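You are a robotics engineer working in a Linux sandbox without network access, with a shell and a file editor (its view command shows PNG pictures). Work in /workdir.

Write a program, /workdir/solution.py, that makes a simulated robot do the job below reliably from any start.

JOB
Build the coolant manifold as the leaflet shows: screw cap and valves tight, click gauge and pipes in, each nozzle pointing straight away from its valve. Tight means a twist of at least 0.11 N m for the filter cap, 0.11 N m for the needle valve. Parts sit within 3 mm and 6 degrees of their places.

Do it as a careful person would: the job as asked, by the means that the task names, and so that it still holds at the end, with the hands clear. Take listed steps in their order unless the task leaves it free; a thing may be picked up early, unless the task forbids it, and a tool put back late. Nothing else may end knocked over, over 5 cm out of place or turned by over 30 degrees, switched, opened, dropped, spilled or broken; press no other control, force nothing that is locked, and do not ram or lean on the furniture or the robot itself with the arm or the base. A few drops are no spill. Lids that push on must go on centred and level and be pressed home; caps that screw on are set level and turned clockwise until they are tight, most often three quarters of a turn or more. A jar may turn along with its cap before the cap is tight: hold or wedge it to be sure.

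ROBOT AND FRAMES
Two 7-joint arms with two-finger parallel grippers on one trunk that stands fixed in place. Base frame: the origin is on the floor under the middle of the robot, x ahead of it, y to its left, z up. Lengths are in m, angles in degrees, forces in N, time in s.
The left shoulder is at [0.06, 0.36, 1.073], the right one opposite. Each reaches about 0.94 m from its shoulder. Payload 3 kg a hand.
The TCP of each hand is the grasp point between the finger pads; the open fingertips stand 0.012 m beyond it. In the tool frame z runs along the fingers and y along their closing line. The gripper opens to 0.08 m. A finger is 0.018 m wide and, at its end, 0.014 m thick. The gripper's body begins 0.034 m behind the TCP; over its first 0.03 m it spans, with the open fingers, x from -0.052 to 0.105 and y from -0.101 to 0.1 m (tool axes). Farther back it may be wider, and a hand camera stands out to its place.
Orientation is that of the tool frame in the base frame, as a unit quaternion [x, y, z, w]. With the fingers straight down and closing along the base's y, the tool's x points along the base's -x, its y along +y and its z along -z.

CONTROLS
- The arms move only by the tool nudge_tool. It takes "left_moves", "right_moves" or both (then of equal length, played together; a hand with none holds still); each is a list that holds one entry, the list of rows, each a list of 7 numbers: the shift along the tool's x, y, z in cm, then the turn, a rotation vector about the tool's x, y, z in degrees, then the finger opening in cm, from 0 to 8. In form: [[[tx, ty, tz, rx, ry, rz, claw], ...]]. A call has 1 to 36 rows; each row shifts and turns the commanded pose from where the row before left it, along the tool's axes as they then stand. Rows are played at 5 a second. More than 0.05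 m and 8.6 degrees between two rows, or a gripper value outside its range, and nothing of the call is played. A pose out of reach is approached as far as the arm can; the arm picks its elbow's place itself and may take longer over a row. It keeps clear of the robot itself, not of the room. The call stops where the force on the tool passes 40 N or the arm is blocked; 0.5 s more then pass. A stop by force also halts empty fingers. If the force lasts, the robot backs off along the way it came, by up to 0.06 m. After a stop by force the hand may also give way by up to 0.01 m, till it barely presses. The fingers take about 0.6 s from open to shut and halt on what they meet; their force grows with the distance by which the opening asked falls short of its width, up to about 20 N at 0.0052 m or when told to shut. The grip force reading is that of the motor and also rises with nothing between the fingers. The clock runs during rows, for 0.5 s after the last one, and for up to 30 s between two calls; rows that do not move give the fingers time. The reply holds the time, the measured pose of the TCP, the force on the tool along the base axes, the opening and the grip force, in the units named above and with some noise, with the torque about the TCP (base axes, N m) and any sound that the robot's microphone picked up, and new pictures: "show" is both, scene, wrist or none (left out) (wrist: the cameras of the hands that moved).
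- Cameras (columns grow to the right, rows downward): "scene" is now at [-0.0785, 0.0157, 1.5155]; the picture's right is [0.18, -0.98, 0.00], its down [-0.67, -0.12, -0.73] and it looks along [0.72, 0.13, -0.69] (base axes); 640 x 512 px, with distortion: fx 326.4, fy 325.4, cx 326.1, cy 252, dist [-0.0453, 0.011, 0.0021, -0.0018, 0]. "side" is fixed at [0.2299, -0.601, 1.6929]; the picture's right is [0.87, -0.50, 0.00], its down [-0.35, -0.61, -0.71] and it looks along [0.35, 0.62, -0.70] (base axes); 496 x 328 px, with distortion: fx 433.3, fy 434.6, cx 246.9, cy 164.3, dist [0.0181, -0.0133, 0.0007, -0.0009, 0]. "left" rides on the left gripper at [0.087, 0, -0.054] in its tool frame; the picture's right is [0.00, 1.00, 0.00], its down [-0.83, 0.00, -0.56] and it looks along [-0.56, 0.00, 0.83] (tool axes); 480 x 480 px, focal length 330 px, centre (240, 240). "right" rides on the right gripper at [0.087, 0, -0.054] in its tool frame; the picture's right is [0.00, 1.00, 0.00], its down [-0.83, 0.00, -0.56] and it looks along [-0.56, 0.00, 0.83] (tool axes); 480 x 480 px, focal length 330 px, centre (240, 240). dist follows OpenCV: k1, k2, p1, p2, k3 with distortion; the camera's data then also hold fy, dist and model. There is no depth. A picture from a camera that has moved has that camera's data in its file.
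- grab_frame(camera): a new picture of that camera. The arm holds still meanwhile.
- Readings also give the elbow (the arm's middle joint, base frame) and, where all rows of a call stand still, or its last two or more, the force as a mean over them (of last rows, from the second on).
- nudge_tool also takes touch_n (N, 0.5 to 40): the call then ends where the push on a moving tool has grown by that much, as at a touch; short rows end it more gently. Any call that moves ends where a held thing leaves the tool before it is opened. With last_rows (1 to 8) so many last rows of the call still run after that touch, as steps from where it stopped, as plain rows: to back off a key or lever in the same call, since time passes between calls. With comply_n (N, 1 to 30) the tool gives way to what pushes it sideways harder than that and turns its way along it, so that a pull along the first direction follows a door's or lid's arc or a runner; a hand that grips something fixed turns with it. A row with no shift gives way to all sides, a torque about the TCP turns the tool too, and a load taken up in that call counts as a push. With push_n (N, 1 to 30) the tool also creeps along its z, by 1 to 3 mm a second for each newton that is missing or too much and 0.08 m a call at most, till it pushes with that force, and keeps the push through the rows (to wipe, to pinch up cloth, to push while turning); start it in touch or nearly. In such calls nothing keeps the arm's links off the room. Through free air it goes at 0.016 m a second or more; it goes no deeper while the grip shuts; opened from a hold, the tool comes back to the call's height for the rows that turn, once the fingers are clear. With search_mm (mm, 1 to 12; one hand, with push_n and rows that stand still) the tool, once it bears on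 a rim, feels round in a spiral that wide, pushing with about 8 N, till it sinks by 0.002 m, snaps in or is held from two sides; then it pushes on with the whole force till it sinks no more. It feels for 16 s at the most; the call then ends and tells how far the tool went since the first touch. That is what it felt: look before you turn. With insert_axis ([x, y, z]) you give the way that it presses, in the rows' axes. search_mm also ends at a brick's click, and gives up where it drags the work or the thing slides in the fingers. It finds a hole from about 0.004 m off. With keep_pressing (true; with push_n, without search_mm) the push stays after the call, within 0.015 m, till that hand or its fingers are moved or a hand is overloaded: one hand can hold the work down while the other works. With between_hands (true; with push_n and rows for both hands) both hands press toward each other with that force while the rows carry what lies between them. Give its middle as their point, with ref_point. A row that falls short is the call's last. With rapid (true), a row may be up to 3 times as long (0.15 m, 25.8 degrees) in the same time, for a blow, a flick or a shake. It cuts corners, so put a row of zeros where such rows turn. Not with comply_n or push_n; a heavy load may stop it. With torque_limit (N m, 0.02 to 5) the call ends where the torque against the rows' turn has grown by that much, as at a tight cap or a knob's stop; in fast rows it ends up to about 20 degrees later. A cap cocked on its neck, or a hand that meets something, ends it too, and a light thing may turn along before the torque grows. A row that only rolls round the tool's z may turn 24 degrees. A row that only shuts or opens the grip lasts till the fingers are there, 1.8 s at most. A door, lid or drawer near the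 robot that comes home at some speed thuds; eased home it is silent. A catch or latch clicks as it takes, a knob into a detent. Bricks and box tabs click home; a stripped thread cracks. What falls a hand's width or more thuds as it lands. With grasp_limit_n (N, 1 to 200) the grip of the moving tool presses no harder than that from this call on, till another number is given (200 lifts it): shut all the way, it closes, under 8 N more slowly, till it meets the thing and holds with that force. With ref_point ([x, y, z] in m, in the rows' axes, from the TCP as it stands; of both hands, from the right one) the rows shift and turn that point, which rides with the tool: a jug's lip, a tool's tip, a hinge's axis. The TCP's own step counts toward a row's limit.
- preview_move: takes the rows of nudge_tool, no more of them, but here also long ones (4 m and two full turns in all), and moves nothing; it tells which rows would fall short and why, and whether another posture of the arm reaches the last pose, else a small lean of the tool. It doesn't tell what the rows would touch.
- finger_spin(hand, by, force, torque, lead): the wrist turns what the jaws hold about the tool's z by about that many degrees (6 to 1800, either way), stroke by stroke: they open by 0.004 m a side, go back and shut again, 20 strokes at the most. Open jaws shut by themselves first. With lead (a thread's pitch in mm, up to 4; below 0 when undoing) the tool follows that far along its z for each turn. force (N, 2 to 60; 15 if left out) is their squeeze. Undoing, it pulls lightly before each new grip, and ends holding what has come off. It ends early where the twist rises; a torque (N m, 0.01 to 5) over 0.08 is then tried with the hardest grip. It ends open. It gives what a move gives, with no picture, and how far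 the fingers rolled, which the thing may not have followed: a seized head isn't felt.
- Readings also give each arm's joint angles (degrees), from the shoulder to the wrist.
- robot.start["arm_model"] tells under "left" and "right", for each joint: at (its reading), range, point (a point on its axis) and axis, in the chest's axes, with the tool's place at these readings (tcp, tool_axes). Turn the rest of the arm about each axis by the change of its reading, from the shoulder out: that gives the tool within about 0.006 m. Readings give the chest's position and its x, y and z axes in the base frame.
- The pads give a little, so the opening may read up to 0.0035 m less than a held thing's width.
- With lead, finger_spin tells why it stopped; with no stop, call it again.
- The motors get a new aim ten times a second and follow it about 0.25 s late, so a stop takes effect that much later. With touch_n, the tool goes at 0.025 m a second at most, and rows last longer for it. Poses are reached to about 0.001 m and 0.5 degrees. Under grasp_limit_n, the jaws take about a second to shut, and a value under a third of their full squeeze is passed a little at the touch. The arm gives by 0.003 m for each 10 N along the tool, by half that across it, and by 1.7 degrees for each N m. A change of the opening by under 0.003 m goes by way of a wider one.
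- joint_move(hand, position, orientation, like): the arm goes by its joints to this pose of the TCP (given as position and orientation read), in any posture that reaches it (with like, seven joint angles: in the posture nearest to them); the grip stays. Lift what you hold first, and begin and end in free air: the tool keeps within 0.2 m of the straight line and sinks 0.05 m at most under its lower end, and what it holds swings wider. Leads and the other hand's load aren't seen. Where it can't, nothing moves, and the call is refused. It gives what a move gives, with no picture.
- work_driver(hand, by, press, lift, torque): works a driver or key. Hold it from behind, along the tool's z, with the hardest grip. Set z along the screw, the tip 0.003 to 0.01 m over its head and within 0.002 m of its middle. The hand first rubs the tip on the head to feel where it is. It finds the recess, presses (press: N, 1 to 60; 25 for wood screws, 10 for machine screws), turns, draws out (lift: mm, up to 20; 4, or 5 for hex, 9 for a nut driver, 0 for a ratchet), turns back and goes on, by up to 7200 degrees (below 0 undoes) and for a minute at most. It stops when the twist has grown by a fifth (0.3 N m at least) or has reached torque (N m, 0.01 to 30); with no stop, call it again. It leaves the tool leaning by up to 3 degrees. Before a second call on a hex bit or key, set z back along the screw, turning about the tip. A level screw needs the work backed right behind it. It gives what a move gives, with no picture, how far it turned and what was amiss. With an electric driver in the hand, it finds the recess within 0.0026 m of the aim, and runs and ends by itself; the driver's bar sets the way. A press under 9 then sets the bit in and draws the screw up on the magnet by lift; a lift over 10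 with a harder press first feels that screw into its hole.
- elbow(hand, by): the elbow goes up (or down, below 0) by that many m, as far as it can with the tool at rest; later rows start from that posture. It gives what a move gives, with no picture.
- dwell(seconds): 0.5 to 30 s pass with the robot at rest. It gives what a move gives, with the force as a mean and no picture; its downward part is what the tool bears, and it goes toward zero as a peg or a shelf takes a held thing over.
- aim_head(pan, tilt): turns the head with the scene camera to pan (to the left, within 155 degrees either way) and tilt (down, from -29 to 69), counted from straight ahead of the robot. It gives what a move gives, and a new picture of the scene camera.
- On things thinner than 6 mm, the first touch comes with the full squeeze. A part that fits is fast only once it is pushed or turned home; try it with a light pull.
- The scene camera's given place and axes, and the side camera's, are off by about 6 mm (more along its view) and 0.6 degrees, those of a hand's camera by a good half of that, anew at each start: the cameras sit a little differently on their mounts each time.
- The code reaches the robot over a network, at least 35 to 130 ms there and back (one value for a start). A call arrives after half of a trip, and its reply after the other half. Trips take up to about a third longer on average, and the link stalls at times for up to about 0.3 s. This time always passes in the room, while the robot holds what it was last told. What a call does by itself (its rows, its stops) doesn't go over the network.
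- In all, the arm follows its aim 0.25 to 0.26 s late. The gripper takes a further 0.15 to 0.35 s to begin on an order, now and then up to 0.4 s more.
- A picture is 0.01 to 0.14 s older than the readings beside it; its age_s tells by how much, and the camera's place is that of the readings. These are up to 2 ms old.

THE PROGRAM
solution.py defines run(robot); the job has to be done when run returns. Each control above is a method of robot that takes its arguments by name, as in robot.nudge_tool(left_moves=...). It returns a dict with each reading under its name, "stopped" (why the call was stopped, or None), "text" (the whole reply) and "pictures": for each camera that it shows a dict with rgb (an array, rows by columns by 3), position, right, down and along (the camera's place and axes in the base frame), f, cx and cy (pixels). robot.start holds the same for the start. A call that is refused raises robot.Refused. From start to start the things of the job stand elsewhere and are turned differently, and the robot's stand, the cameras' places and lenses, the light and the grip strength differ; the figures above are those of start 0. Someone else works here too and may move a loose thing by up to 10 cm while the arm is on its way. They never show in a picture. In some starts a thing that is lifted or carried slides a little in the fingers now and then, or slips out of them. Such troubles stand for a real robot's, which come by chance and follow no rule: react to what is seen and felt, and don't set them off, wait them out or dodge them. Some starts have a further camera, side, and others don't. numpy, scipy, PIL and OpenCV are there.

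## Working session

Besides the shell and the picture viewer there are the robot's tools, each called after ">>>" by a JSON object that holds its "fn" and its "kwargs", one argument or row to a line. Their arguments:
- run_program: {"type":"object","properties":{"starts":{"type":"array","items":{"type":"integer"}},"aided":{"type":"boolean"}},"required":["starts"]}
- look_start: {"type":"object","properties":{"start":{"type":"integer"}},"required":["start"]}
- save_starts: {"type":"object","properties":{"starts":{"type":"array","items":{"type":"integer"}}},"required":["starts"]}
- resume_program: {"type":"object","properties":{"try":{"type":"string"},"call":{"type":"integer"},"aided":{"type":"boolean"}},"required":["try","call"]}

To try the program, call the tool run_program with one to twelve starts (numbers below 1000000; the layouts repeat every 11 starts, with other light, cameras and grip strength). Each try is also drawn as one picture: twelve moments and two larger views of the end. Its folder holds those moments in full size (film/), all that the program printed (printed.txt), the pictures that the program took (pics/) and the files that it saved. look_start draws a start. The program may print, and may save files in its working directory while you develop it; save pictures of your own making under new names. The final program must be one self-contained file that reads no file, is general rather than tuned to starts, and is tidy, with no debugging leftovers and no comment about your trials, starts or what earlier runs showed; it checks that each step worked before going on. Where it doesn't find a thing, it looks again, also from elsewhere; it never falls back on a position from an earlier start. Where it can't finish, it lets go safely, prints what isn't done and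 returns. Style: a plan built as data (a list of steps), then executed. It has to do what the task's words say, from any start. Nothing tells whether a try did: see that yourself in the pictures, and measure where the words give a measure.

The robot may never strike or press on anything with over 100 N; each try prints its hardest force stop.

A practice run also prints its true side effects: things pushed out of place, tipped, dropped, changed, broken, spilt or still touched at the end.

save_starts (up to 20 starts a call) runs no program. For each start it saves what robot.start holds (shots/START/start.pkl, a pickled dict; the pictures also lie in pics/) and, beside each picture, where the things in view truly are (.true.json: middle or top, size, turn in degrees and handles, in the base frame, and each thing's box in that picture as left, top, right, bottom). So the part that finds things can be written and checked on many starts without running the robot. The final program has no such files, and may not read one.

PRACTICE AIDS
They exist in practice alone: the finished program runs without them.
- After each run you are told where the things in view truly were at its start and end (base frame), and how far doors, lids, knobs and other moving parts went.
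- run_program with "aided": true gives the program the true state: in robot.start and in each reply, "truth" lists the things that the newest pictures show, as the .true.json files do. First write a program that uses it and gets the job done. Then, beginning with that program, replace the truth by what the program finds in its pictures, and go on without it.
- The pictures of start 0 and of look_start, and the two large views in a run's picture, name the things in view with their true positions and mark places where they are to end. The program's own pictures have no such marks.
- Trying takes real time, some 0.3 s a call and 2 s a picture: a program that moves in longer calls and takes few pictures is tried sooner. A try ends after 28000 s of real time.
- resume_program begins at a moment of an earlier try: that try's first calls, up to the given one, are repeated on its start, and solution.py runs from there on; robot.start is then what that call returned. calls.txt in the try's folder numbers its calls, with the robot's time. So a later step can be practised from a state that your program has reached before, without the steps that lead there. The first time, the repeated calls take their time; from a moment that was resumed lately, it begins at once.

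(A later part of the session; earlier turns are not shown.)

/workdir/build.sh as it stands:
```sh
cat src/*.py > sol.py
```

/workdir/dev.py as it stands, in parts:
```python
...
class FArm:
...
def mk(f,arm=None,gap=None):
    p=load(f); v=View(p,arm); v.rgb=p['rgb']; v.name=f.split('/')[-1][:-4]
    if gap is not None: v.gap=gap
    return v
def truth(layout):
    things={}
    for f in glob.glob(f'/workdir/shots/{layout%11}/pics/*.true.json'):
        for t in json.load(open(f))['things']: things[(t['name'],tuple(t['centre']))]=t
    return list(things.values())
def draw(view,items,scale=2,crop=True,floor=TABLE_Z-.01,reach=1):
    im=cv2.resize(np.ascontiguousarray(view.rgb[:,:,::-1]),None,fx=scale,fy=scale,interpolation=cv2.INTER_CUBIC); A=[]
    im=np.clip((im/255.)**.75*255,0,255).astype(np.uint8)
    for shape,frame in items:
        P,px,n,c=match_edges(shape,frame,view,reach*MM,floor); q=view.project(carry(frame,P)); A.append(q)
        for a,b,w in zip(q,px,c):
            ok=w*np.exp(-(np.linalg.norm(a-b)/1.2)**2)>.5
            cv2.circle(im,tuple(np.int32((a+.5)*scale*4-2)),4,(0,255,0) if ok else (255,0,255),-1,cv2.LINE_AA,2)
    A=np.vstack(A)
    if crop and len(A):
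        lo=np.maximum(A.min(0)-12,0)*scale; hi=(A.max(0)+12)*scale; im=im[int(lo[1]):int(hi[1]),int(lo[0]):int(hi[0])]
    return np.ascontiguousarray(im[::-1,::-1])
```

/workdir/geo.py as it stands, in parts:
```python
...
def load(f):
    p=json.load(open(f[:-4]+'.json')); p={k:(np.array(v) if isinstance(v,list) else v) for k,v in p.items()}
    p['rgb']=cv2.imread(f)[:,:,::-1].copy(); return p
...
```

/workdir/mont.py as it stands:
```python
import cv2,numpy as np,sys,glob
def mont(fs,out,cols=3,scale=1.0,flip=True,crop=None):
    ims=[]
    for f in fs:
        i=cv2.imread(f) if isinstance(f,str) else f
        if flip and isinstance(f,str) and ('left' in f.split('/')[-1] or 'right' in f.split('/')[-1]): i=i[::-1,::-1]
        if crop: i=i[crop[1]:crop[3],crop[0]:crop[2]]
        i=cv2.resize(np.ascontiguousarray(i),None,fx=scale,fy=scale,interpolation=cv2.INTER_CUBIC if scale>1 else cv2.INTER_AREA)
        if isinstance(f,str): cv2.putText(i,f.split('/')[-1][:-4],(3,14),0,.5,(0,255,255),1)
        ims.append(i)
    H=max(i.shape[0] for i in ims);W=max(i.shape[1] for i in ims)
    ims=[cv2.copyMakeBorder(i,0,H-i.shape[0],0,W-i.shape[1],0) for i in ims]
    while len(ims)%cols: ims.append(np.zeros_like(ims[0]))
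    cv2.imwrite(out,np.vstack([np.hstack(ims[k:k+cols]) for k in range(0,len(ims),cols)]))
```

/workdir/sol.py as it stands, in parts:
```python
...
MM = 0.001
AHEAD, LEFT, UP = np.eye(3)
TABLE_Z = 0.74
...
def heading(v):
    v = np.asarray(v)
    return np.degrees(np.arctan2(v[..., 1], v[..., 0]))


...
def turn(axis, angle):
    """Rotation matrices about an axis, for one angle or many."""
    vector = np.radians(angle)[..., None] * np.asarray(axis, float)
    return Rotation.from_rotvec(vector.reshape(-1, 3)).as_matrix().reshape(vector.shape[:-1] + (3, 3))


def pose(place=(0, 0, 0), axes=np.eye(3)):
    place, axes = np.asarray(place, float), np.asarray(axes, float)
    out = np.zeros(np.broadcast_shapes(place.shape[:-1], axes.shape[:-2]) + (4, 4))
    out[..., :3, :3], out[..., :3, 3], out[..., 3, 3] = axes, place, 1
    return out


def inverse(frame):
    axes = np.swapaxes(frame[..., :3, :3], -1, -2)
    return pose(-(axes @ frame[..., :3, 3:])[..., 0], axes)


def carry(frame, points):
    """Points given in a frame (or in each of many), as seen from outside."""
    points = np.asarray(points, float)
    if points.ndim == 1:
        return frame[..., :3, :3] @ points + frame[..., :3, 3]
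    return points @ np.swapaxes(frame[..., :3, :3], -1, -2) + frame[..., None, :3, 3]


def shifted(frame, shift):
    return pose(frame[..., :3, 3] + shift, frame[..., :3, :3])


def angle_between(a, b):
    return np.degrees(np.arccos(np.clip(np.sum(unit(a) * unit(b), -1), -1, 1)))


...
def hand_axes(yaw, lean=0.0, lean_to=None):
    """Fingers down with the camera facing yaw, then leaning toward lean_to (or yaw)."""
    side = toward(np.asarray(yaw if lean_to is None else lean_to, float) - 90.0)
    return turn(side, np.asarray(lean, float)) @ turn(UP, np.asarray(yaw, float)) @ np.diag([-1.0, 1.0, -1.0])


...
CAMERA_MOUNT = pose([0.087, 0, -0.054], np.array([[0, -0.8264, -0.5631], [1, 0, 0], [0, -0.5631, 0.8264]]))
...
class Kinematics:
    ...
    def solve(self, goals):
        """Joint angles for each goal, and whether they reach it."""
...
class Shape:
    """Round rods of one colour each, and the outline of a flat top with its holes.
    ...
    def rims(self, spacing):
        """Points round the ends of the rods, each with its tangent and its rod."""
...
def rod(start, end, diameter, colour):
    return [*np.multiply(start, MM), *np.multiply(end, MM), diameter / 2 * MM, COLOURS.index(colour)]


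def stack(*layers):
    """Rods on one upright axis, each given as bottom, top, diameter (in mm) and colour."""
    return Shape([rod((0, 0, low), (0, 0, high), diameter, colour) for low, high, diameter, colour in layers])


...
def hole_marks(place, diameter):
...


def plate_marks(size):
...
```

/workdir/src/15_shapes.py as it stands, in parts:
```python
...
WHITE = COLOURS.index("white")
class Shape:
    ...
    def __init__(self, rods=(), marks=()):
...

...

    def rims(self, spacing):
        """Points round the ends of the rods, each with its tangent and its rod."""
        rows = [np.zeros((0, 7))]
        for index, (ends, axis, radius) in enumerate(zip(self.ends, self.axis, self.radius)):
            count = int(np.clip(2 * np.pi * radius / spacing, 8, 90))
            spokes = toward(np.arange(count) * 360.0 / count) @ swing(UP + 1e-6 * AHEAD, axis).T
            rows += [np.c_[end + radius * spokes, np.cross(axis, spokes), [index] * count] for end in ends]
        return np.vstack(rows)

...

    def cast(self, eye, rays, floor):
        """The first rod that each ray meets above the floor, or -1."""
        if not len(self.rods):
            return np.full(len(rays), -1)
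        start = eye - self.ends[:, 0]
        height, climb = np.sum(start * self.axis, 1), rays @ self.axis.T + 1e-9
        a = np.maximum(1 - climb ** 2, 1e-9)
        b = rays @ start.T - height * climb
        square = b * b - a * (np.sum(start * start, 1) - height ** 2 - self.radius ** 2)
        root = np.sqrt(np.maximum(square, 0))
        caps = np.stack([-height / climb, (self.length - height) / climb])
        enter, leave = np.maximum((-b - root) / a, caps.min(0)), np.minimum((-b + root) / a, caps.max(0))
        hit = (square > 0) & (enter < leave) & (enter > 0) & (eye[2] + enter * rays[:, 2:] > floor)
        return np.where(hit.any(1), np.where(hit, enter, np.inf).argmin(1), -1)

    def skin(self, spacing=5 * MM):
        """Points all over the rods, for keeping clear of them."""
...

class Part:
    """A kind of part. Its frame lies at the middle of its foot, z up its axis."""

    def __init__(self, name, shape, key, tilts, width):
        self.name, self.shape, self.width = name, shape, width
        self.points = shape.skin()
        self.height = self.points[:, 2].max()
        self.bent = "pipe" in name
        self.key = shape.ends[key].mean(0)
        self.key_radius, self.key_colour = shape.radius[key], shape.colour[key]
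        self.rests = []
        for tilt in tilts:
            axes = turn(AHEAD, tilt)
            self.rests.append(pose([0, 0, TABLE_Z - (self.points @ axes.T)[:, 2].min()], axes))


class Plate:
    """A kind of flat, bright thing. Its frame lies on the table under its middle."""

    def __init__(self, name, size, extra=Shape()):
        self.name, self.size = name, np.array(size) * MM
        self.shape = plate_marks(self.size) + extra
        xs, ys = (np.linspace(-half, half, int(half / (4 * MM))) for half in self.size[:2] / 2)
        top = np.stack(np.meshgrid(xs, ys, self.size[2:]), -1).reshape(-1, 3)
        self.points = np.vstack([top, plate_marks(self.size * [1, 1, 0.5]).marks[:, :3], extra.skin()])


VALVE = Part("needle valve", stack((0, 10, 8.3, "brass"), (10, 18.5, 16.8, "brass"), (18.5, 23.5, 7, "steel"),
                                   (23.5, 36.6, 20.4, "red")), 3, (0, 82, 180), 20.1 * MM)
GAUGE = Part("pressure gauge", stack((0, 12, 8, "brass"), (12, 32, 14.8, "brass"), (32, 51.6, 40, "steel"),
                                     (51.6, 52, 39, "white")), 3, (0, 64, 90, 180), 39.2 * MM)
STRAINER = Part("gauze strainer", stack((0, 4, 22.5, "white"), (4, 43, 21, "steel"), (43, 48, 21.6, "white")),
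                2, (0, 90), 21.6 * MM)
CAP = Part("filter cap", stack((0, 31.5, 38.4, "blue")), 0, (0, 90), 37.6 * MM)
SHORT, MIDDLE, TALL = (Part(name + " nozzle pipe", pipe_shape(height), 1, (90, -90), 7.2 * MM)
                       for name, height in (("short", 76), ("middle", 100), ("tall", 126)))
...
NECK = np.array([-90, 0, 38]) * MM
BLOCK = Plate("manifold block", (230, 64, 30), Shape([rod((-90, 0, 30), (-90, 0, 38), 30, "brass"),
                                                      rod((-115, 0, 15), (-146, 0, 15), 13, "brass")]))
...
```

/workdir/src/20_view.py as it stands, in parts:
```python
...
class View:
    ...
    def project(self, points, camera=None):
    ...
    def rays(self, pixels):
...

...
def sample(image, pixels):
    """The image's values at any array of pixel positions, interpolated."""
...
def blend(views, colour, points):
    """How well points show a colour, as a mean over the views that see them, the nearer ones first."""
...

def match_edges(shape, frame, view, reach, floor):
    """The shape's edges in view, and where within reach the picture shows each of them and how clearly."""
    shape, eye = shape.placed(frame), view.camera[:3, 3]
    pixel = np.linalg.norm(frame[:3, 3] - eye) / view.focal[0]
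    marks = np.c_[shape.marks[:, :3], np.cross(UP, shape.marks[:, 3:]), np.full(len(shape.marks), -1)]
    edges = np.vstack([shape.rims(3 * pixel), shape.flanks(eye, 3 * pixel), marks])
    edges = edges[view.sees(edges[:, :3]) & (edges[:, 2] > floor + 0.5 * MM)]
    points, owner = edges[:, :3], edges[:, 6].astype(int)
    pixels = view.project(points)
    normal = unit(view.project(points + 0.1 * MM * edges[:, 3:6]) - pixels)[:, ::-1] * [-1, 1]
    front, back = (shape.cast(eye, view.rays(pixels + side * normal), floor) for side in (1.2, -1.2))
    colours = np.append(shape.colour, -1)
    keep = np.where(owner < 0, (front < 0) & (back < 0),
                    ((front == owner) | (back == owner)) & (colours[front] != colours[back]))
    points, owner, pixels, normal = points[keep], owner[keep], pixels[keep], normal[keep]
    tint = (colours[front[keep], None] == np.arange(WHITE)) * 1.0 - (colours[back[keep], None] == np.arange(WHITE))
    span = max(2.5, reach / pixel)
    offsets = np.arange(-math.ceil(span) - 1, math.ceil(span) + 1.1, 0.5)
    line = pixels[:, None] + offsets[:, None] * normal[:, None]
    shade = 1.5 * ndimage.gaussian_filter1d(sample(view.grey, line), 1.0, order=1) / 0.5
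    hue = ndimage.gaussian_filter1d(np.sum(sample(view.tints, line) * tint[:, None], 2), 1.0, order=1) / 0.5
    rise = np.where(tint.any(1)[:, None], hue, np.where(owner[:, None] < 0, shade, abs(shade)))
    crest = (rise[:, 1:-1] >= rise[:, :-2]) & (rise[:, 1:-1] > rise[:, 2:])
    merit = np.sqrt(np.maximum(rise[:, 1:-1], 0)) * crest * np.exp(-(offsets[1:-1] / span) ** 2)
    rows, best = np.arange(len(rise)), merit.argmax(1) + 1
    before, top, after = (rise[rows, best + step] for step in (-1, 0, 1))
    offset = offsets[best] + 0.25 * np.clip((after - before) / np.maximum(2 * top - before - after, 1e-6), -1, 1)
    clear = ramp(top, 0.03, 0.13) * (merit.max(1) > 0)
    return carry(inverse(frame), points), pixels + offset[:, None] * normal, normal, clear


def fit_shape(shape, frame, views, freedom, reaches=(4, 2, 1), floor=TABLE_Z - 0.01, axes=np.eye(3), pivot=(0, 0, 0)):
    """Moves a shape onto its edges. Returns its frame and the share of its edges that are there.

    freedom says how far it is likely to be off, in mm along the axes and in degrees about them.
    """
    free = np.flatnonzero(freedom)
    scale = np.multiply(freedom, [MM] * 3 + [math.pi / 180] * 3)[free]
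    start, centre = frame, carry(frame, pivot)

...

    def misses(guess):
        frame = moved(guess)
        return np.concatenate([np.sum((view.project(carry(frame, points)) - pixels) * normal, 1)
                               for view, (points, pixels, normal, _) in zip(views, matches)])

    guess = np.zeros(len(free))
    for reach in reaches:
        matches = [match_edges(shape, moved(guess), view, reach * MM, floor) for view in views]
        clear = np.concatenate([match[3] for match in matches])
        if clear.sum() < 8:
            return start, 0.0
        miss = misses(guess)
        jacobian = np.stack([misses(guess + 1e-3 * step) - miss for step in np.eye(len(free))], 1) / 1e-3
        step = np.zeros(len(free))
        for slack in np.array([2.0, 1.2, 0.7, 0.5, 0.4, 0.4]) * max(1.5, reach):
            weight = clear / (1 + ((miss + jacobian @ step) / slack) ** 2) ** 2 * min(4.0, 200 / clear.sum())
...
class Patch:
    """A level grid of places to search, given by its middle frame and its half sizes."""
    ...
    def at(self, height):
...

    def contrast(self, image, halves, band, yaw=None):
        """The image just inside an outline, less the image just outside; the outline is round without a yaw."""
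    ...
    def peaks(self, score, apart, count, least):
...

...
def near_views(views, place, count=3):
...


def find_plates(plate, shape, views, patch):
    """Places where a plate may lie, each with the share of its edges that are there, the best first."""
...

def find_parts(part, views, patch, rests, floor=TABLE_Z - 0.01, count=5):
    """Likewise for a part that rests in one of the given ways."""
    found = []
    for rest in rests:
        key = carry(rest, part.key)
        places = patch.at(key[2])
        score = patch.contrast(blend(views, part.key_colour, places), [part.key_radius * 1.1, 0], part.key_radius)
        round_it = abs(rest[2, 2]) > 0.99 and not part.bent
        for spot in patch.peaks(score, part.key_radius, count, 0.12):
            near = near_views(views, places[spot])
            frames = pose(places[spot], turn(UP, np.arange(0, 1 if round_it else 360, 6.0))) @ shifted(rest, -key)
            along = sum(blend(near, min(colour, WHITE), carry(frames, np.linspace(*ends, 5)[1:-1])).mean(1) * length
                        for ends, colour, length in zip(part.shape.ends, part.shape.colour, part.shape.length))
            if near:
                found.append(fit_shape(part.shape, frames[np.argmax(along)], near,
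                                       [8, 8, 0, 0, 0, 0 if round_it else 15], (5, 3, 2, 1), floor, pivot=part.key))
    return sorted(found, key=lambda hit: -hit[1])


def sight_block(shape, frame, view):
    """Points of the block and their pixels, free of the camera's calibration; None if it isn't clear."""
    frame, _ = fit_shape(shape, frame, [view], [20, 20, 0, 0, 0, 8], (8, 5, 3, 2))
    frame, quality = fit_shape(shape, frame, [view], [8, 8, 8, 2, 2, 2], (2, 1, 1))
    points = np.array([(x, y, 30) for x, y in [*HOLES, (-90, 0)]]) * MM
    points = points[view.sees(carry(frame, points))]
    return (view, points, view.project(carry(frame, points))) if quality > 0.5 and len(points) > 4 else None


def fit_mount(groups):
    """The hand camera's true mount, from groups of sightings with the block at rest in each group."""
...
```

View /workdir/pics/m1.png

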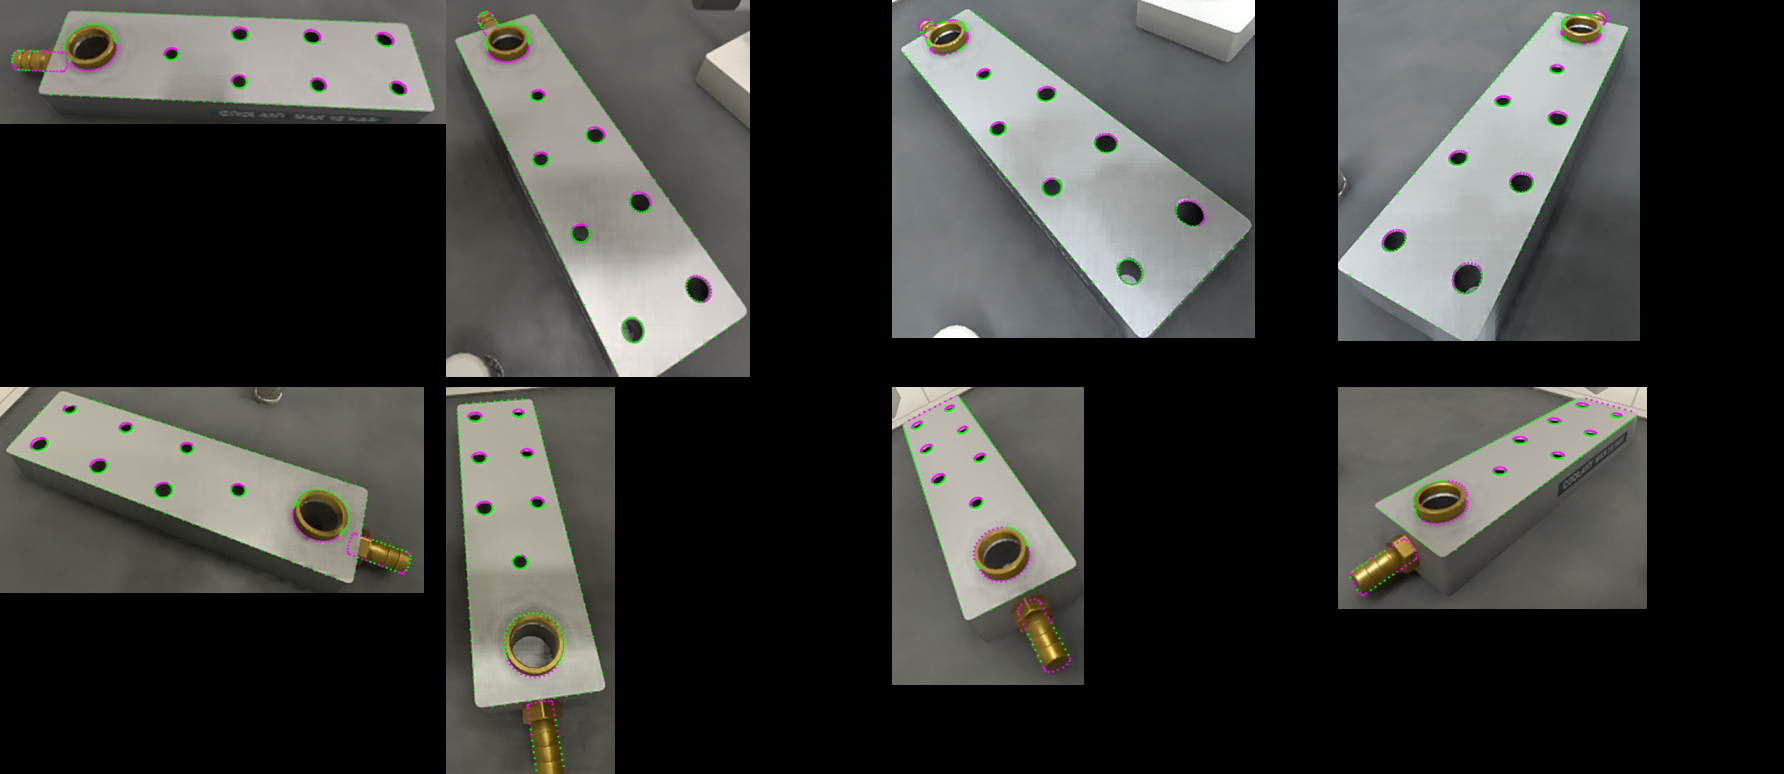

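```bash
cd /workdir; cat > /tmp/t2.py <<'E'
import sys,pickle; sys.path.insert(0,'/workdir')
from dev import *
o=[]
i=cv2.imread('/workdir/runs/007_start1/pics/274_right.png')[::-1,::-1]; o.append(cv2.resize(i[320:480,20:300],None,fx=4,fy=4,interpolation=cv2.INTER_CUBIC))
i=cv2.imread('/workdir/runs/008_start11/pics/044_right.png')[::-1,::-1]; o.append(cv2.resize(i[190:320,250:410],None,fx=5,fy=5,interpolation=cv2.INTER_CUBIC))
cv2.imwrite('/workdir/pics/m1.png',np.hstack([x[:640] for x in o]))
E
python /tmp/t2.py
```

```text
(no output)
```

View /workdir/pics/m1.png

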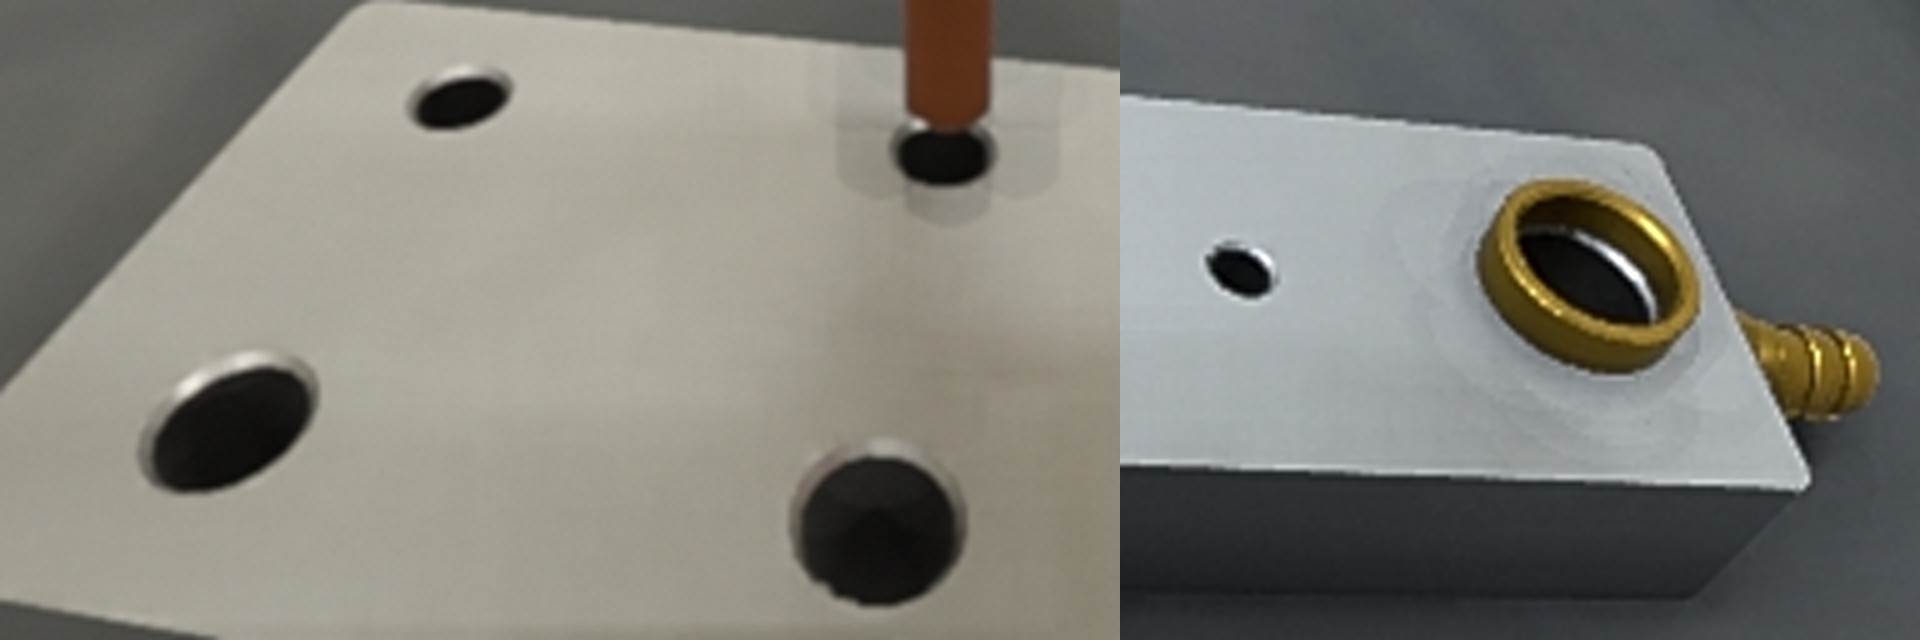

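```bash
cd /workdir; python - <<'E'
s=open('src/20_view.py').read()
s=s.replace('''    shade = 1.5 * ndimage.gaussian_filter1d(sample(view.grey, line), 1.0, order=1) / 0.5
    hue = ndimage.gaussian_filter1d(np.sum(sample(view.tints, line) * tint[:, None], 2), 1.0, order=1) / 0.5
''','''    light = np.exp(sample(view.grey, line))
    shade = 3 * ndimage.gaussian_filter1d(light / light.mean(1, keepdims=True), 1.0, order=1, mode="nearest")
    hue = 2 * ndimage.gaussian_filter1d(np.sum(sample(view.tints, line) * tint[:, None], 2), 1.0, order=1, mode="nearest")
''')
open('src/20_view.py','w').write(s)
E
sh build.sh; cat > /tmp/t2.py <<'E'
import sys,pickle; sys.path.insert(0,'/workdir')
from dev import *
cal=pickle.load(open('/tmp/cal008.pkl','rb'))
sets=[]
for s in range(11,22):
    d=f'/workdir/runs/008_start{s}/'
    n=[int(l.split()[-1]) for l in open(d+'printed.txt') if ' views ' in l]
    fs=sorted(glob.glob(d+'pics/*.png'))[-6:]
    tb=[x for x in truth(s) if 'block' in x['name']][0]; B=pose([*tb['centre'][:2],.74],turn(UP,tb['yaw']))@pose([.0155,0,0])
    for k in('left','right'):
        a=FArm(k); a.mount=cal[s,k]; sets.append((B,[mk(f,a) for f in fs if k in f.split('/')[-1]]))
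q=np.array([29,8.4,10.4,230,64,-40,3,50,97,18.,30,38,-90]); 
def build(q):
    sh=plate_marks(np.array([q[3],q[4],30])*MM)
    for x,y in [(q[5],0)]+[(x,y) for x in q[6:9] for y in(q[9],-q[9])]: sh=sh+hole_marks(np.array([x,y,q[0]])*MM,(q[2] if y>0 else q[1])*MM)
    return sh+Shape([rod((q[12],0,30),(q[12],0,q[11]),q[10],'brass')])
def pts(sh): return np.vstack([sh.marks[:,:3],sh.rims(.0015)[:,:3]])
from scipy.spatial import cKDTree
for it in range(3):
    sh=build(q); P0=pts(sh); J=np.stack([pts(build(q+1e-3*e))-P0 for e in np.eye(len(q))],-1)/1e-3; tr=cKDTree(P0)
    A=0;b=0;R=[];Q=[]
    for B,V in sets:
        for v in V:
            F,_=fit_shape(sh,B,[v],[20,20,0,0,0,8],(5,3,2)); F,ql=fit_shape(sh,F,[v],[8,8,8,2,2,2],(2,1,1)); Q.append(ql)
            P,px,n,c=match_edges(sh,F,v,.001,.73); j=J[tr.query(P)[1]]
            f=lambda P,F=F:np.sum((v.project(carry(F,P))-px)*n,1)
            r=f(P); w=c/(1+(r/.7)**2)**2
            Jq=np.stack([f(P+j[...,k]*1e-2)-r for k in range(len(q))],1)/1e-2
            Jp=np.stack([f(P,F@pose(e[:3]*1e-5,Rotation.from_rotvec(e[3:]*1e-4).as_matrix()))-r for e in np.eye(6)],1)
            Jq=Jq-Jp@np.linalg.solve(Jp.T*w@Jp,Jp.T*w@Jq)
            A=A+Jq.T*w@Jq;b=b+Jq.T*w@r;R.append(r[w>.2])
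    pr=np.ones(len(q))*1e-1; pr[[6,8]]=1e7
    q=q-np.linalg.solve(A+np.diag(pr),b); print(q.round(2),np.concatenate(R).std().round(3),np.mean(Q).round(2))
E
python /tmp/t2.py
```

```text
Traceback (most recent call last):
  File "/tmp/t2.py", line 20, in <module>
    sh=build(q); P0=pts(sh); J=np.stack([pts(build(q+1e-3*e))-P0 for e in np.eye(len(q))],-1)/1e-3; tr=cKDTree(P0)
                                         ~~~~~~~~~~~~~~~~~~~~^~~
ValueError: operands could not be broadcast together with shapes (384,3) (382,3) 
```

```bash
cd /workdir; sed -i 's/29,8.4,10.4,230,64,/29,8.4,10.4,230.2,64.1,/' /tmp/t2.py; python /tmp/t2.py
```

```text
[ 29.18   8.53  10.47 230.13  64.22 -39.98   3.    50.01  97.    18.02
  29.46  37.52 -90.  ] 0.317 0.81
[ 29.25   8.6   10.51 230.04  64.22 -39.97   3.    50.03  97.    18.01
  29.22  37.44 -89.95] 0.301 0.86
[ 29.28   8.63  10.53 229.96  64.21 -39.97   3.    50.03  97.    18.
  29.08  37.46 -89.91] 0.3 0.87
```

```bash
cd /workdir; python - <<'E'
s=open('src/15_shapes.py').read()
a=s.index('BLOCK = Plate(')
s=s[:a]+'''BLOCK = Plate("manifold block", (230, 64, 30), Shape([rod((-90, 0, 30), (-90, 0, 37.5), 29, "brass")]),
              Shape([rod((-115, 0, 15), (-146, 0, 15), 15, "brass")]))
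PIPE_HOLDER = Plate("pipe holder", (170, 70, 27))
VALVE_HOLDER = Plate("valve holder", (200, 60, 20))
HOLES = {(x, y): hole_marks(np.array([x, y, 29.3]) * MM, 10.5 * MM if y > 0 else 8.6 * MM)
         for x, y in [(-40, 0)] + [(x, y) for x in (3, 50, 97) for y in (18, -18)]}


'''
s=s.replace("def __init__(self, name, size, extra=Shape()):","def __init__(self, name, size, on_top=Shape(), beside=Shape()):").replace("plate_marks(self.size) + extra","plate_marks(self.size) + on_top").replace("extra.skin()])","(on_top + beside).skin()])")
open('src/15_shapes.py','w').write(s)
E
sh build.sh; python /tmp/t.py | grep -v block | awk '{print $1,$4,$5,$(NF-6),$(NF-5),$(NF-4),$(NF-3),$(NF-2),$(NF-1),$NF}' | paste - -; cat > /tmp/t3.py <<'E'
import sys,pickle; sys.path.insert(0,'/workdir')
from dev import *
cal=pickle.load(open('/tmp/cal008.pkl','rb'))
out=[]
for s in map(int,sys.argv[1:]):
    d=f'/workdir/runs/008_start{s}/'; T=cal[s,'T']
    arms={k:FArm(k) for k in('left','right')}
    for k in arms: arms[k].mount=cal[s,k]
    V=[mk(f,arms[f.split('_')[-1][:-4]]) for f in sorted(glob.glob(d+'pics/*.png')) if int(f.split('/')[-1][:3])>11]
    S=V[:-6]; patch=Patch(T@pose([-.12,0,0]),(.23,.6)); TR=truth(s); t=time.time()
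    line=[]
    for pl in(PIPE_HOLDER,VALVE_HOLDER):
        F=find_plates(pl,pl.shape,S,patch); line.append(pl.name[:4]+' '+' '.join('%.2f(%d,%d)'%(q,f[0,3]*1000,f[1,3]*1000) for f,q in F[:4]))
    print(s,' | '.join(line))
    for part in(VALVE,GAUGE,STRAINER,CAP,SHORT,MIDDLE,TALL):
        F=find_parts(part,S,patch,[pose([0,0,.747])] if part.bent else part.rests,.767 if part.bent else .73,6)
        txt=[]
        for f,q in F[:5 if part is VALVE else 3]:
            P=part.points; c=carry(f,(P.max(0)+P.min(0))/2); e=min(np.linalg.norm((c-x['centre'])) for x in TR if x['name']==part.name)*1000
            txt.append('%.2f/t%d/%s'%(q,angle_between(f[:3,2],UP)+.5,'%.1f'%e if e<20 else 'X'))
        if s==int(sys.argv[1]) and F: out.append(draw(near_views(S,F[0][0][:3,3])[0],[(part.shape,F[0][0])],4,floor=.767 if part.bent else .73))
        print('    ',part.name[:8],*txt)
    print('   time',round(time.time()-t,1))
mont(out,'/workdir/pics/m1.png',7,1)
E
python /tmp/t3.py 13 14 21
```

```text
left rms 0.11 q 0.87 [811.93 51.28] [0.812, 0.05] -175.2	right rms 0.11 q 0.89 [812.44 51.33] [0.812, 0.05] -175.29
left rms 0.17 q 0.87 [714.25 155.04] [0.714, 0.155] 162.25	right rms 0.19 q 0.87 [714.45 154.76] [0.714, 0.155] 162.01
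left rms 0.18 q 0.87 [832.06 109.79] [0.832, 0.109] 175.99	right rms 0.09 q 0.86 [832.71 109.95] [0.832, 0.109] 175.61
left rms 0.13 q 0.91 [799.42 179.71] [0.8, 0.18] 31.71	right rms 0.18 q 0.77 [800.16 180.22] [0.8, 0.18] 31.46
left rms 0.14 q 0.91 [727.67 67.93] [0.728, 0.068] 3.55	right rms 0.10 0.88 [727.61 67.9 ] [0.728, 0.068] 3.59
left rms 0.08 [ 567.76 -489.9 ] [0.568, -0.491] -138.07	right rms 0.30 0.83 [ 567.96 -490.51] [0.568, -0.491] -138.36
left rms 0.10 q 0.92 [819.51 229.95] [0.819, 0.23] -2.42	right rms 0.07 q 0.88 [819.58 230.13] [0.819, 0.23] -2.32
left rms 0.28 q 0.87 [892.87 127.48] [0.893, 0.127] 103.08	right rms 0.08 0.88 [893.29 127.9 ] [0.893, 0.127] 103.18
left rms 0.21 q 0.87 [735.32 112.09] [0.735, 0.112] -99.49	right rms 0.24 q 0.83 [735.42 112.25] [0.735, 0.112] -99.72
left rms 0.17 q 0.88 [716.55 12.17] [0.717, 0.012] 177.97	right rms 0.14 q 0.87 [716.47 12.23] [0.717, 0.012] 177.93
left rms 0.19 q 0.85 [809.93 129.74] [0.81, 0.129] 89.6	right rms 0.08 q 0.90 [809.75 129.68] [0.81, 0.129] 89.28
13 pipe 0.87(820,-60) 0.62(849,108) 0.48(716,399) 0.47(714,395) | valv 0.91(714,410) 0.91(714,410) 0.51(807,109) 0.48(809,112)
     needle v 0.60/t0/0.9 0.60/t0/0.9 0.57/t0/0.4 0.19/t82/9.4 0.11/t180/3.5
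     pressure 0.64/t0/0.8 0.29/t64/X 0.28/t0/X
     gauze st 0.71/t0/1.2 0.34/t90/X 0.28/t90/X
     filter c 0.80/t0/1.8 0.75/t0/1.9 0.62/t90/5.6
     short no 0.52/t0/X 0.48/t0/1.7 0.40/t0/X
     middle n 0.58/t0/X 0.52/t0/X 0.28/t0/X
     tall noz 0.66/t0/X 0.44/t0/X 0.38/t0/X
   time 12.4
14 pipe 0.85(801,-135) 0.80(801,-136) 0.60(844,200) 0.48(843,202) | valv 0.92(668,435) 0.92(667,435) 0.56(836,191) 0.51(810,-124)
     needle v 0.62/t0/1.3 0.59/t0/1.5 0.57/t0/1.1 0.40/t82/13.4 0.29/t82/12.6
     pressure 0.30/t90/X 0.30/t90/X 0.25/t64/X
     gauze st 0.56/t0/0.1 0.33/t90/X 0.27/t0/X
     filter c 0.79/t0/0.4 0.36/t90/4.0
     short no 0.55/t0/3.8 0.50/t0/X 0.42/t0/X
     middle n 0.41/t0/X 0.38/t0/X 0.35/t0/X
     tall noz 0.56/t0/X 0.51/t0/X 0.50/t0/7.6
   time 9.2
21 pipe 0.88(757,-142) 0.88(756,-141) 0.53(815,174) 0.49(815,177) | valv 0.86(742,431) 0.86(743,432) 0.50(973,-55) 0.49(968,-56)
     needle v 0.60/t82/1.9 0.58/t82/0.9 0.52/t0/1.1 0.25/t0/16.0 0.23/t180/13.2
     pressure 0.64/t0/1.6 0.41/t180/X 0.30/t0/X
     gauze st 0.70/t0/2.6 0.38/t90/X 0.30/t90/X
     filter c 0.78/t0/0.5 0.78/t0/0.7 0.46/t90/5.6
     short no 0.57/t0/3.0 0.43/t0/X 0.18/t0/X
     middle n 0.63/t0/2.5 0.56/t0/X 0.43/t0/X
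     tall noz 0.55/t0/1.8 0.40/t0/X 0.40/t0/X
   time 9.2
```

View /workdir/pics/m1.png

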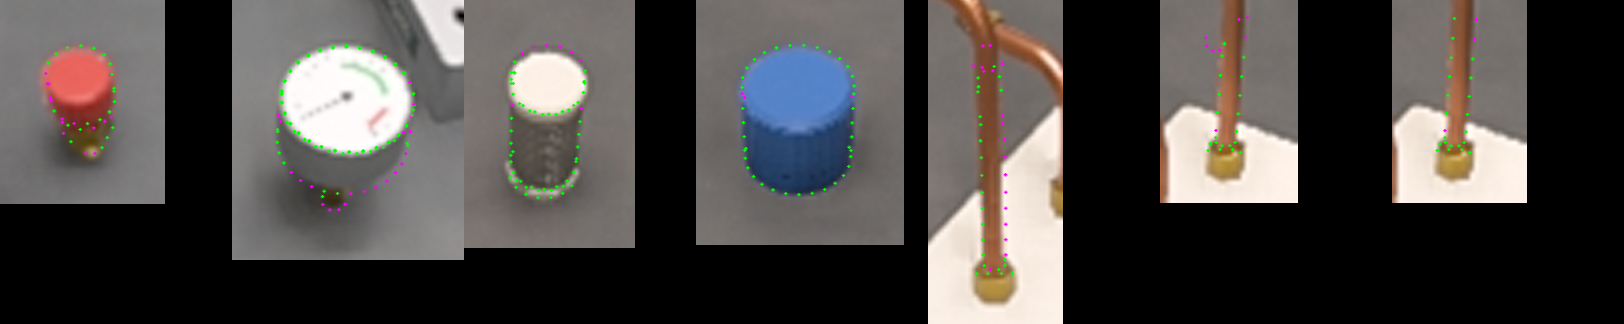

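```bash
cd /workdir; cat > /tmp/t4.py <<'E'
import sys,pickle; sys.path.insert(0,'/workdir')
from dev import *
cal=pickle.load(open('/tmp/cal008.pkl','rb'))
out=[]
for s in (14,21):
    d=f'/workdir/runs/008_start{s}/'
    arms={k:FArm(k) for k in('left','right')}
    for k in arms: arms[k].mount=cal[s,k]
    V=[mk(f,arms[f.split('_')[-1][:-4]]) for f in sorted(glob.glob(d+'pics/*.png')) if int(f.split('/')[-1][:3])>11]
    TR=truth(s); items=[]
    for part in(SHORT,MIDDLE,TALL):
        x=[x for x in TR if x['name']==part.name][0]; F=pose([*x['centre'][:2],.746],turn(UP,x['yaw']-90))@pose([-.0235,0,0]); 
        nv=near_views(V,carry(F,[0,0,.06]),4)
        G,q=fit_shape(part.shape,F,nv,[5,5,3,3,3,5],(3,2,1),.767); items.append((part.shape,G)); print(s,part.name,len(nv),round(q,2),(G[:3,3]*1000).round(1),x['yaw']-90,heading(G[:3,0]).round(1),angle_between(G[:3,2],UP).round(1))
    out+=[draw(v,items,3,floor=.767) for v in near_views(V,items[0][1][:3,3],2)]
    if s==14:
        x=[x for x in TR if 'gauge' in x['name']][0]; print(x)
        for v in near_views(V,np.array(x['centre']),2):
            u,w=v.project(x['centre']).astype(int); out.append(cv2.resize(v.rgb[max(0,w-60):w+60,max(0,u-60):u+60,::-1][::-1,::-1],None,fx=3,fy=3,interpolation=cv2.INTER_CUBIC))
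mont(out,'/workdir/pics/m1.png',3,1)
E
python /tmp/t4.py
```

```text
14 short nozzle pipe 2 0.55 [ 805.7 -138.8  747.3] -30.0 -26.8 0.7
14 middle nozzle pipe 2 0.54 [ 789.9 -190.5  745.1] -5.0 -5.3 2.6
14 tall nozzle pipe 2 0.52 [827.3 -86.5 745.7] -20.0 -20.0 2.1
{'name': 'pressure gauge', 'centre': [0.741, 0.487, 0.754], 'size': [0.04, 0.04, 0.052], 'yaw': 16.0, 'tilt': 65, 'foot_top_z': [0.722, 0.786], 'box': [358, 259, 394, 300]}
21 short nozzle pipe 3 0.6 [ 758.4 -142.1  747.9] -3.0 -4.6 1.5
21 middle nozzle pipe 2 0.67 [ 765.6 -197.7  748. ] 22.0 21.8 1.6
21 tall nozzle pipe 2 0.57 [752.4 -88.6 747.4] 7.0 5.3 1.0
```

View /workdir/pics/m1.png

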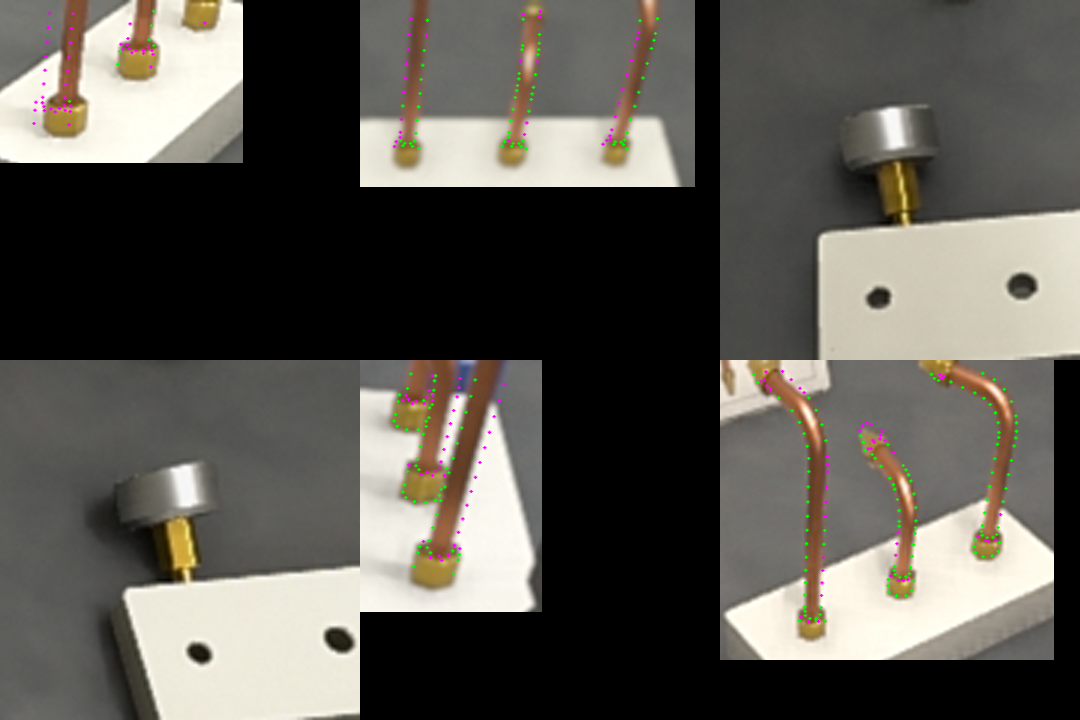

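```bash
cd /workdir; python - <<'E'
s=open('src/15_shapes.py').read()
s=s.replace('''    def rims(self''','''    def above(self, height):
        """What shows of an upright shape that is sunk to this height."""
        rods = self.rods[self.ends[:, :, 2].max(1) > height + 0.1 * MM].copy()
        rods[:, 2] = np.maximum(rods[:, 2], height)
        return Shape(rods)

    def rims(self''')
s=s.replace('''    def cast(self, eye, rays, floor):
        """The first rod that each ray meets above the floor, or -1."""''','''    def cast(self, eye, rays):
        """The first rod that each ray meets, or -1."""''').replace(" & (eye[2] + enter * rays[:, 2:] > floor)","")
a=s.index('class Part:'); b=s.index('class Plate:')
s=s[:a]+'''class Part:
    """A kind of part. Its frame lies at the middle of its foot, z up its axis.

    rests tells for each tilt at which it can rest on the table which of its rods catches the eye.
    """

    def __init__(self, name, shape, rests, width):
        self.name, self.shape, self.width = name, shape, width
        self.points = shape.skin()
        self.height = self.points[:, 2].max()
        self.bent = "pipe" in name
        self.rests = [(pose([0, 0, TABLE_Z - (self.points @ turn(AHEAD, tilt)[2]).min()], turn(AHEAD, tilt)), key)
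                      for tilt, key in rests.items()]


'''+s[b:]
s=s.replace('"red")), 3, (0, 82, 180)','"red")), {0: 3, 82: 3, 180: 3}').replace('"white")), 3, (0, 64, 90, 180)','"white")), {0: 3, 64: 1, 90: 1, 180: 1}').replace("2, (0, 90), 21.6","{0: 2, 90: 1}, 21.6").replace("0, (0, 90), 37.6","{0: 0, 90: 0}, 37.6").replace("1, (90, -90), 7.2","{90: 1, -90: 1}, 7.2")
open('src/15_shapes.py','w').write(s)
s=open('src/20_view.py').read()
s=s.replace("view, reach, floor):","view, reach):").replace(" & (edges[:, 2] > floor + 0.5 * MM)","").replace("normal), floor)","normal))").replace(" floor=TABLE_Z - 0.01, axes"," axes").replace("reach * MM, floor)","reach * MM)")
a=s.index('def find_parts'); b=s.index('def sight_block')
s=s[:a]+'''def best_turned(shape, frames, views):
    """Of many frames, the one in which the rods lie best on their colours."""
    along = sum(blend(views, min(colour, WHITE), carry(frames, np.linspace(*ends, 7)[1:-1])).mean(1) * length
                for ends, colour, length in zip(shape.ends, shape.colour, shape.length))
    return frames[np.argmax(along)]


def find_parts(part, views, patch, rests, count=5):
    """Likewise for a part that rests in one of the given ways."""
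    found = []
    for rest, key in rests:
        middle, radius = part.shape.ends[key].mean(0), part.shape.radius[key]
        places = patch.at(carry(rest, middle)[2])
        score = patch.contrast(blend(views, min(part.shape.colour[key], WHITE), places), [radius * 1.1, 0], radius)
        lying = abs(rest[2, 2]) < 0.99
        for spot in patch.peaks(score, radius, count, 0.1):
            near = near_views(views, places[spot])
            if near:
                turns = pose(places[spot], turn(UP, np.arange(0, 360 if lying else 1, 5.0)))
                frame = best_turned(part.shape, turns @ shifted(rest, -carry(rest, middle)), near)
                found.append(fit_shape(part.shape, frame, near, [8, 8, 0, 0, 0, 15 * lying], (5, 3, 2, 1), pivot=middle))
    return sorted(found, key=lambda hit: -hit[1])


'''+s[b:]
open('src/20_view.py','w').write(s)
s=open('dev.py').read()
s=s.replace("floor=TABLE_Z-.01,","").replace(",floor)",")")
open('dev.py','w').write(s)
E
sh build.sh; grep -h -o '"name": "pipe holder"[^}]*' shots/2/pics/*.true.json | head -1;  python -c "
import sys; sys.path.insert(0,'/workdir')
from dev import *
print([t for t in truth(2) if 'pipe' in t['name']])"; cat > /tmp/t4.py <<'E'
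import sys,pickle; sys.path.insert(0,'/workdir')
from dev import *
def F(n): return glob.glob('/workdir/runs/00[567]_start1/pics/'+n+'.png')[0]
arms={k:FArm(k) for k in('left','right')}
BS=sum(HOLES.values(),BLOCK.shape); B=pose([.714,.155,.74],turn(UP,162))@pose([.0155,0,0])
V=[mk(f,arms['left']) for f in sorted(glob.glob('/workdir/runs/004_start1/pics/0*_left.png'))[1:10]]
G=[g for g in(sight_block(BS,B,v) for v in V) if g]; arms['left'].mount,rms=fit_mount([(B,G)]); D=inverse(CAMERA_MOUNT)@arms['left'].mount
print(len(G),rms,D[:3,3]*1000,np.degrees(Rotation.from_matrix(D[:3,:3]).as_rotvec()))
V=[mk(f,arms['right']) for f in sorted(glob.glob('/workdir/runs/007_start1/pics/2[12]*_right.png'))[:4]]
out=[]
for n,part,gz,lean in(('043_left',VALVE,.034,0),('109_left',GAUGE,.046,0),('151_right',STRAINER,.046,0),('181_right',CAP,.027,0),('264_right',MIDDLE,.088,35)):
    v=mk(F(n),arms[n[4:]],part.width); f0=v.tool@inverse(pose([0,0,gz],hand_axes(0,lean)))
    f,q=fit_shape(part.shape,f0,[v],[4,3,4,0,4,0],(5,3,2,1,1),axes=v.tool[:3,:3],pivot=(0,0,gz)); d=inverse(f)@v.tool
    print(n,round(q,2),(d[:3,3]*1000).round(1),angle_between(d[:3,2],-UP).round(1)); out.append(draw(v,[(part.shape,f)],3 if part is not MIDDLE else 2))
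mont(out,'/workdir/pics/m1.png',5,1)
E
python /tmp/t4.py
```

```text
"name": "pipe holder", "centre": [0.823, -0.059, 0.753], "size": [0.17, 0.07, 0.027], "yaw": -54.0, "tilt": 0, "foot_top_z": [0.74, 0.767], "box": [0, 311, 57, 377]
[{'name': 'short nozzle pipe', 'centre': [0.844, -0.048, 0.784], 'size': [0.016, 0.06, 0.076], 'yaw': 116.0, 'tilt': 2, 'foot_top_z': [0.745, 0.823], 'box': [0, 354, 9, 401]}, {'name': 'middle nozzle pipe', 'centre': [0.871, -0.084, 0.797], 'size': [0.016, 0.06, 0.1], 'yaw': 142.0, 'tilt': 2, 'foot_top_z': [0.745, 0.848]}, {'name': 'tall nozzle pipe', 'centre': [0.81, 0.0, 0.809], 'size': [0.016, 0.06, 0.126], 'yaw': 126.0, 'tilt': 1, 'foot_top_z': [0.746, 0.873], 'box': [0, 340, 25, 379]}, {'name': 'pipe holder', 'centre': [0.823, -0.059, 0.753], 'size': [0.17, 0.07, 0.027], 'yaw': -54.0, 'tilt': 0, 'foot_top_z': [0.74, 0.767], 'box': [0, 311, 57, 377]}]
8 0.1662609104239082 [2.6529698  2.03527135 2.64553546] [-0.16491049 -0.34058155 -0.46983542]
043_left 0.51 [-3.1  0.1 35.3] 2.1
109_left 0.51 [-2.9  0.4 49.7] 0.3
151_right 0.48 [ 1.6  4.9 43.3] 9.9
181_right 0.55 [ 1.2  4.8 24. ] 5.6
264_right 0.04 [-1.9  2.  85.4] 40.8
```

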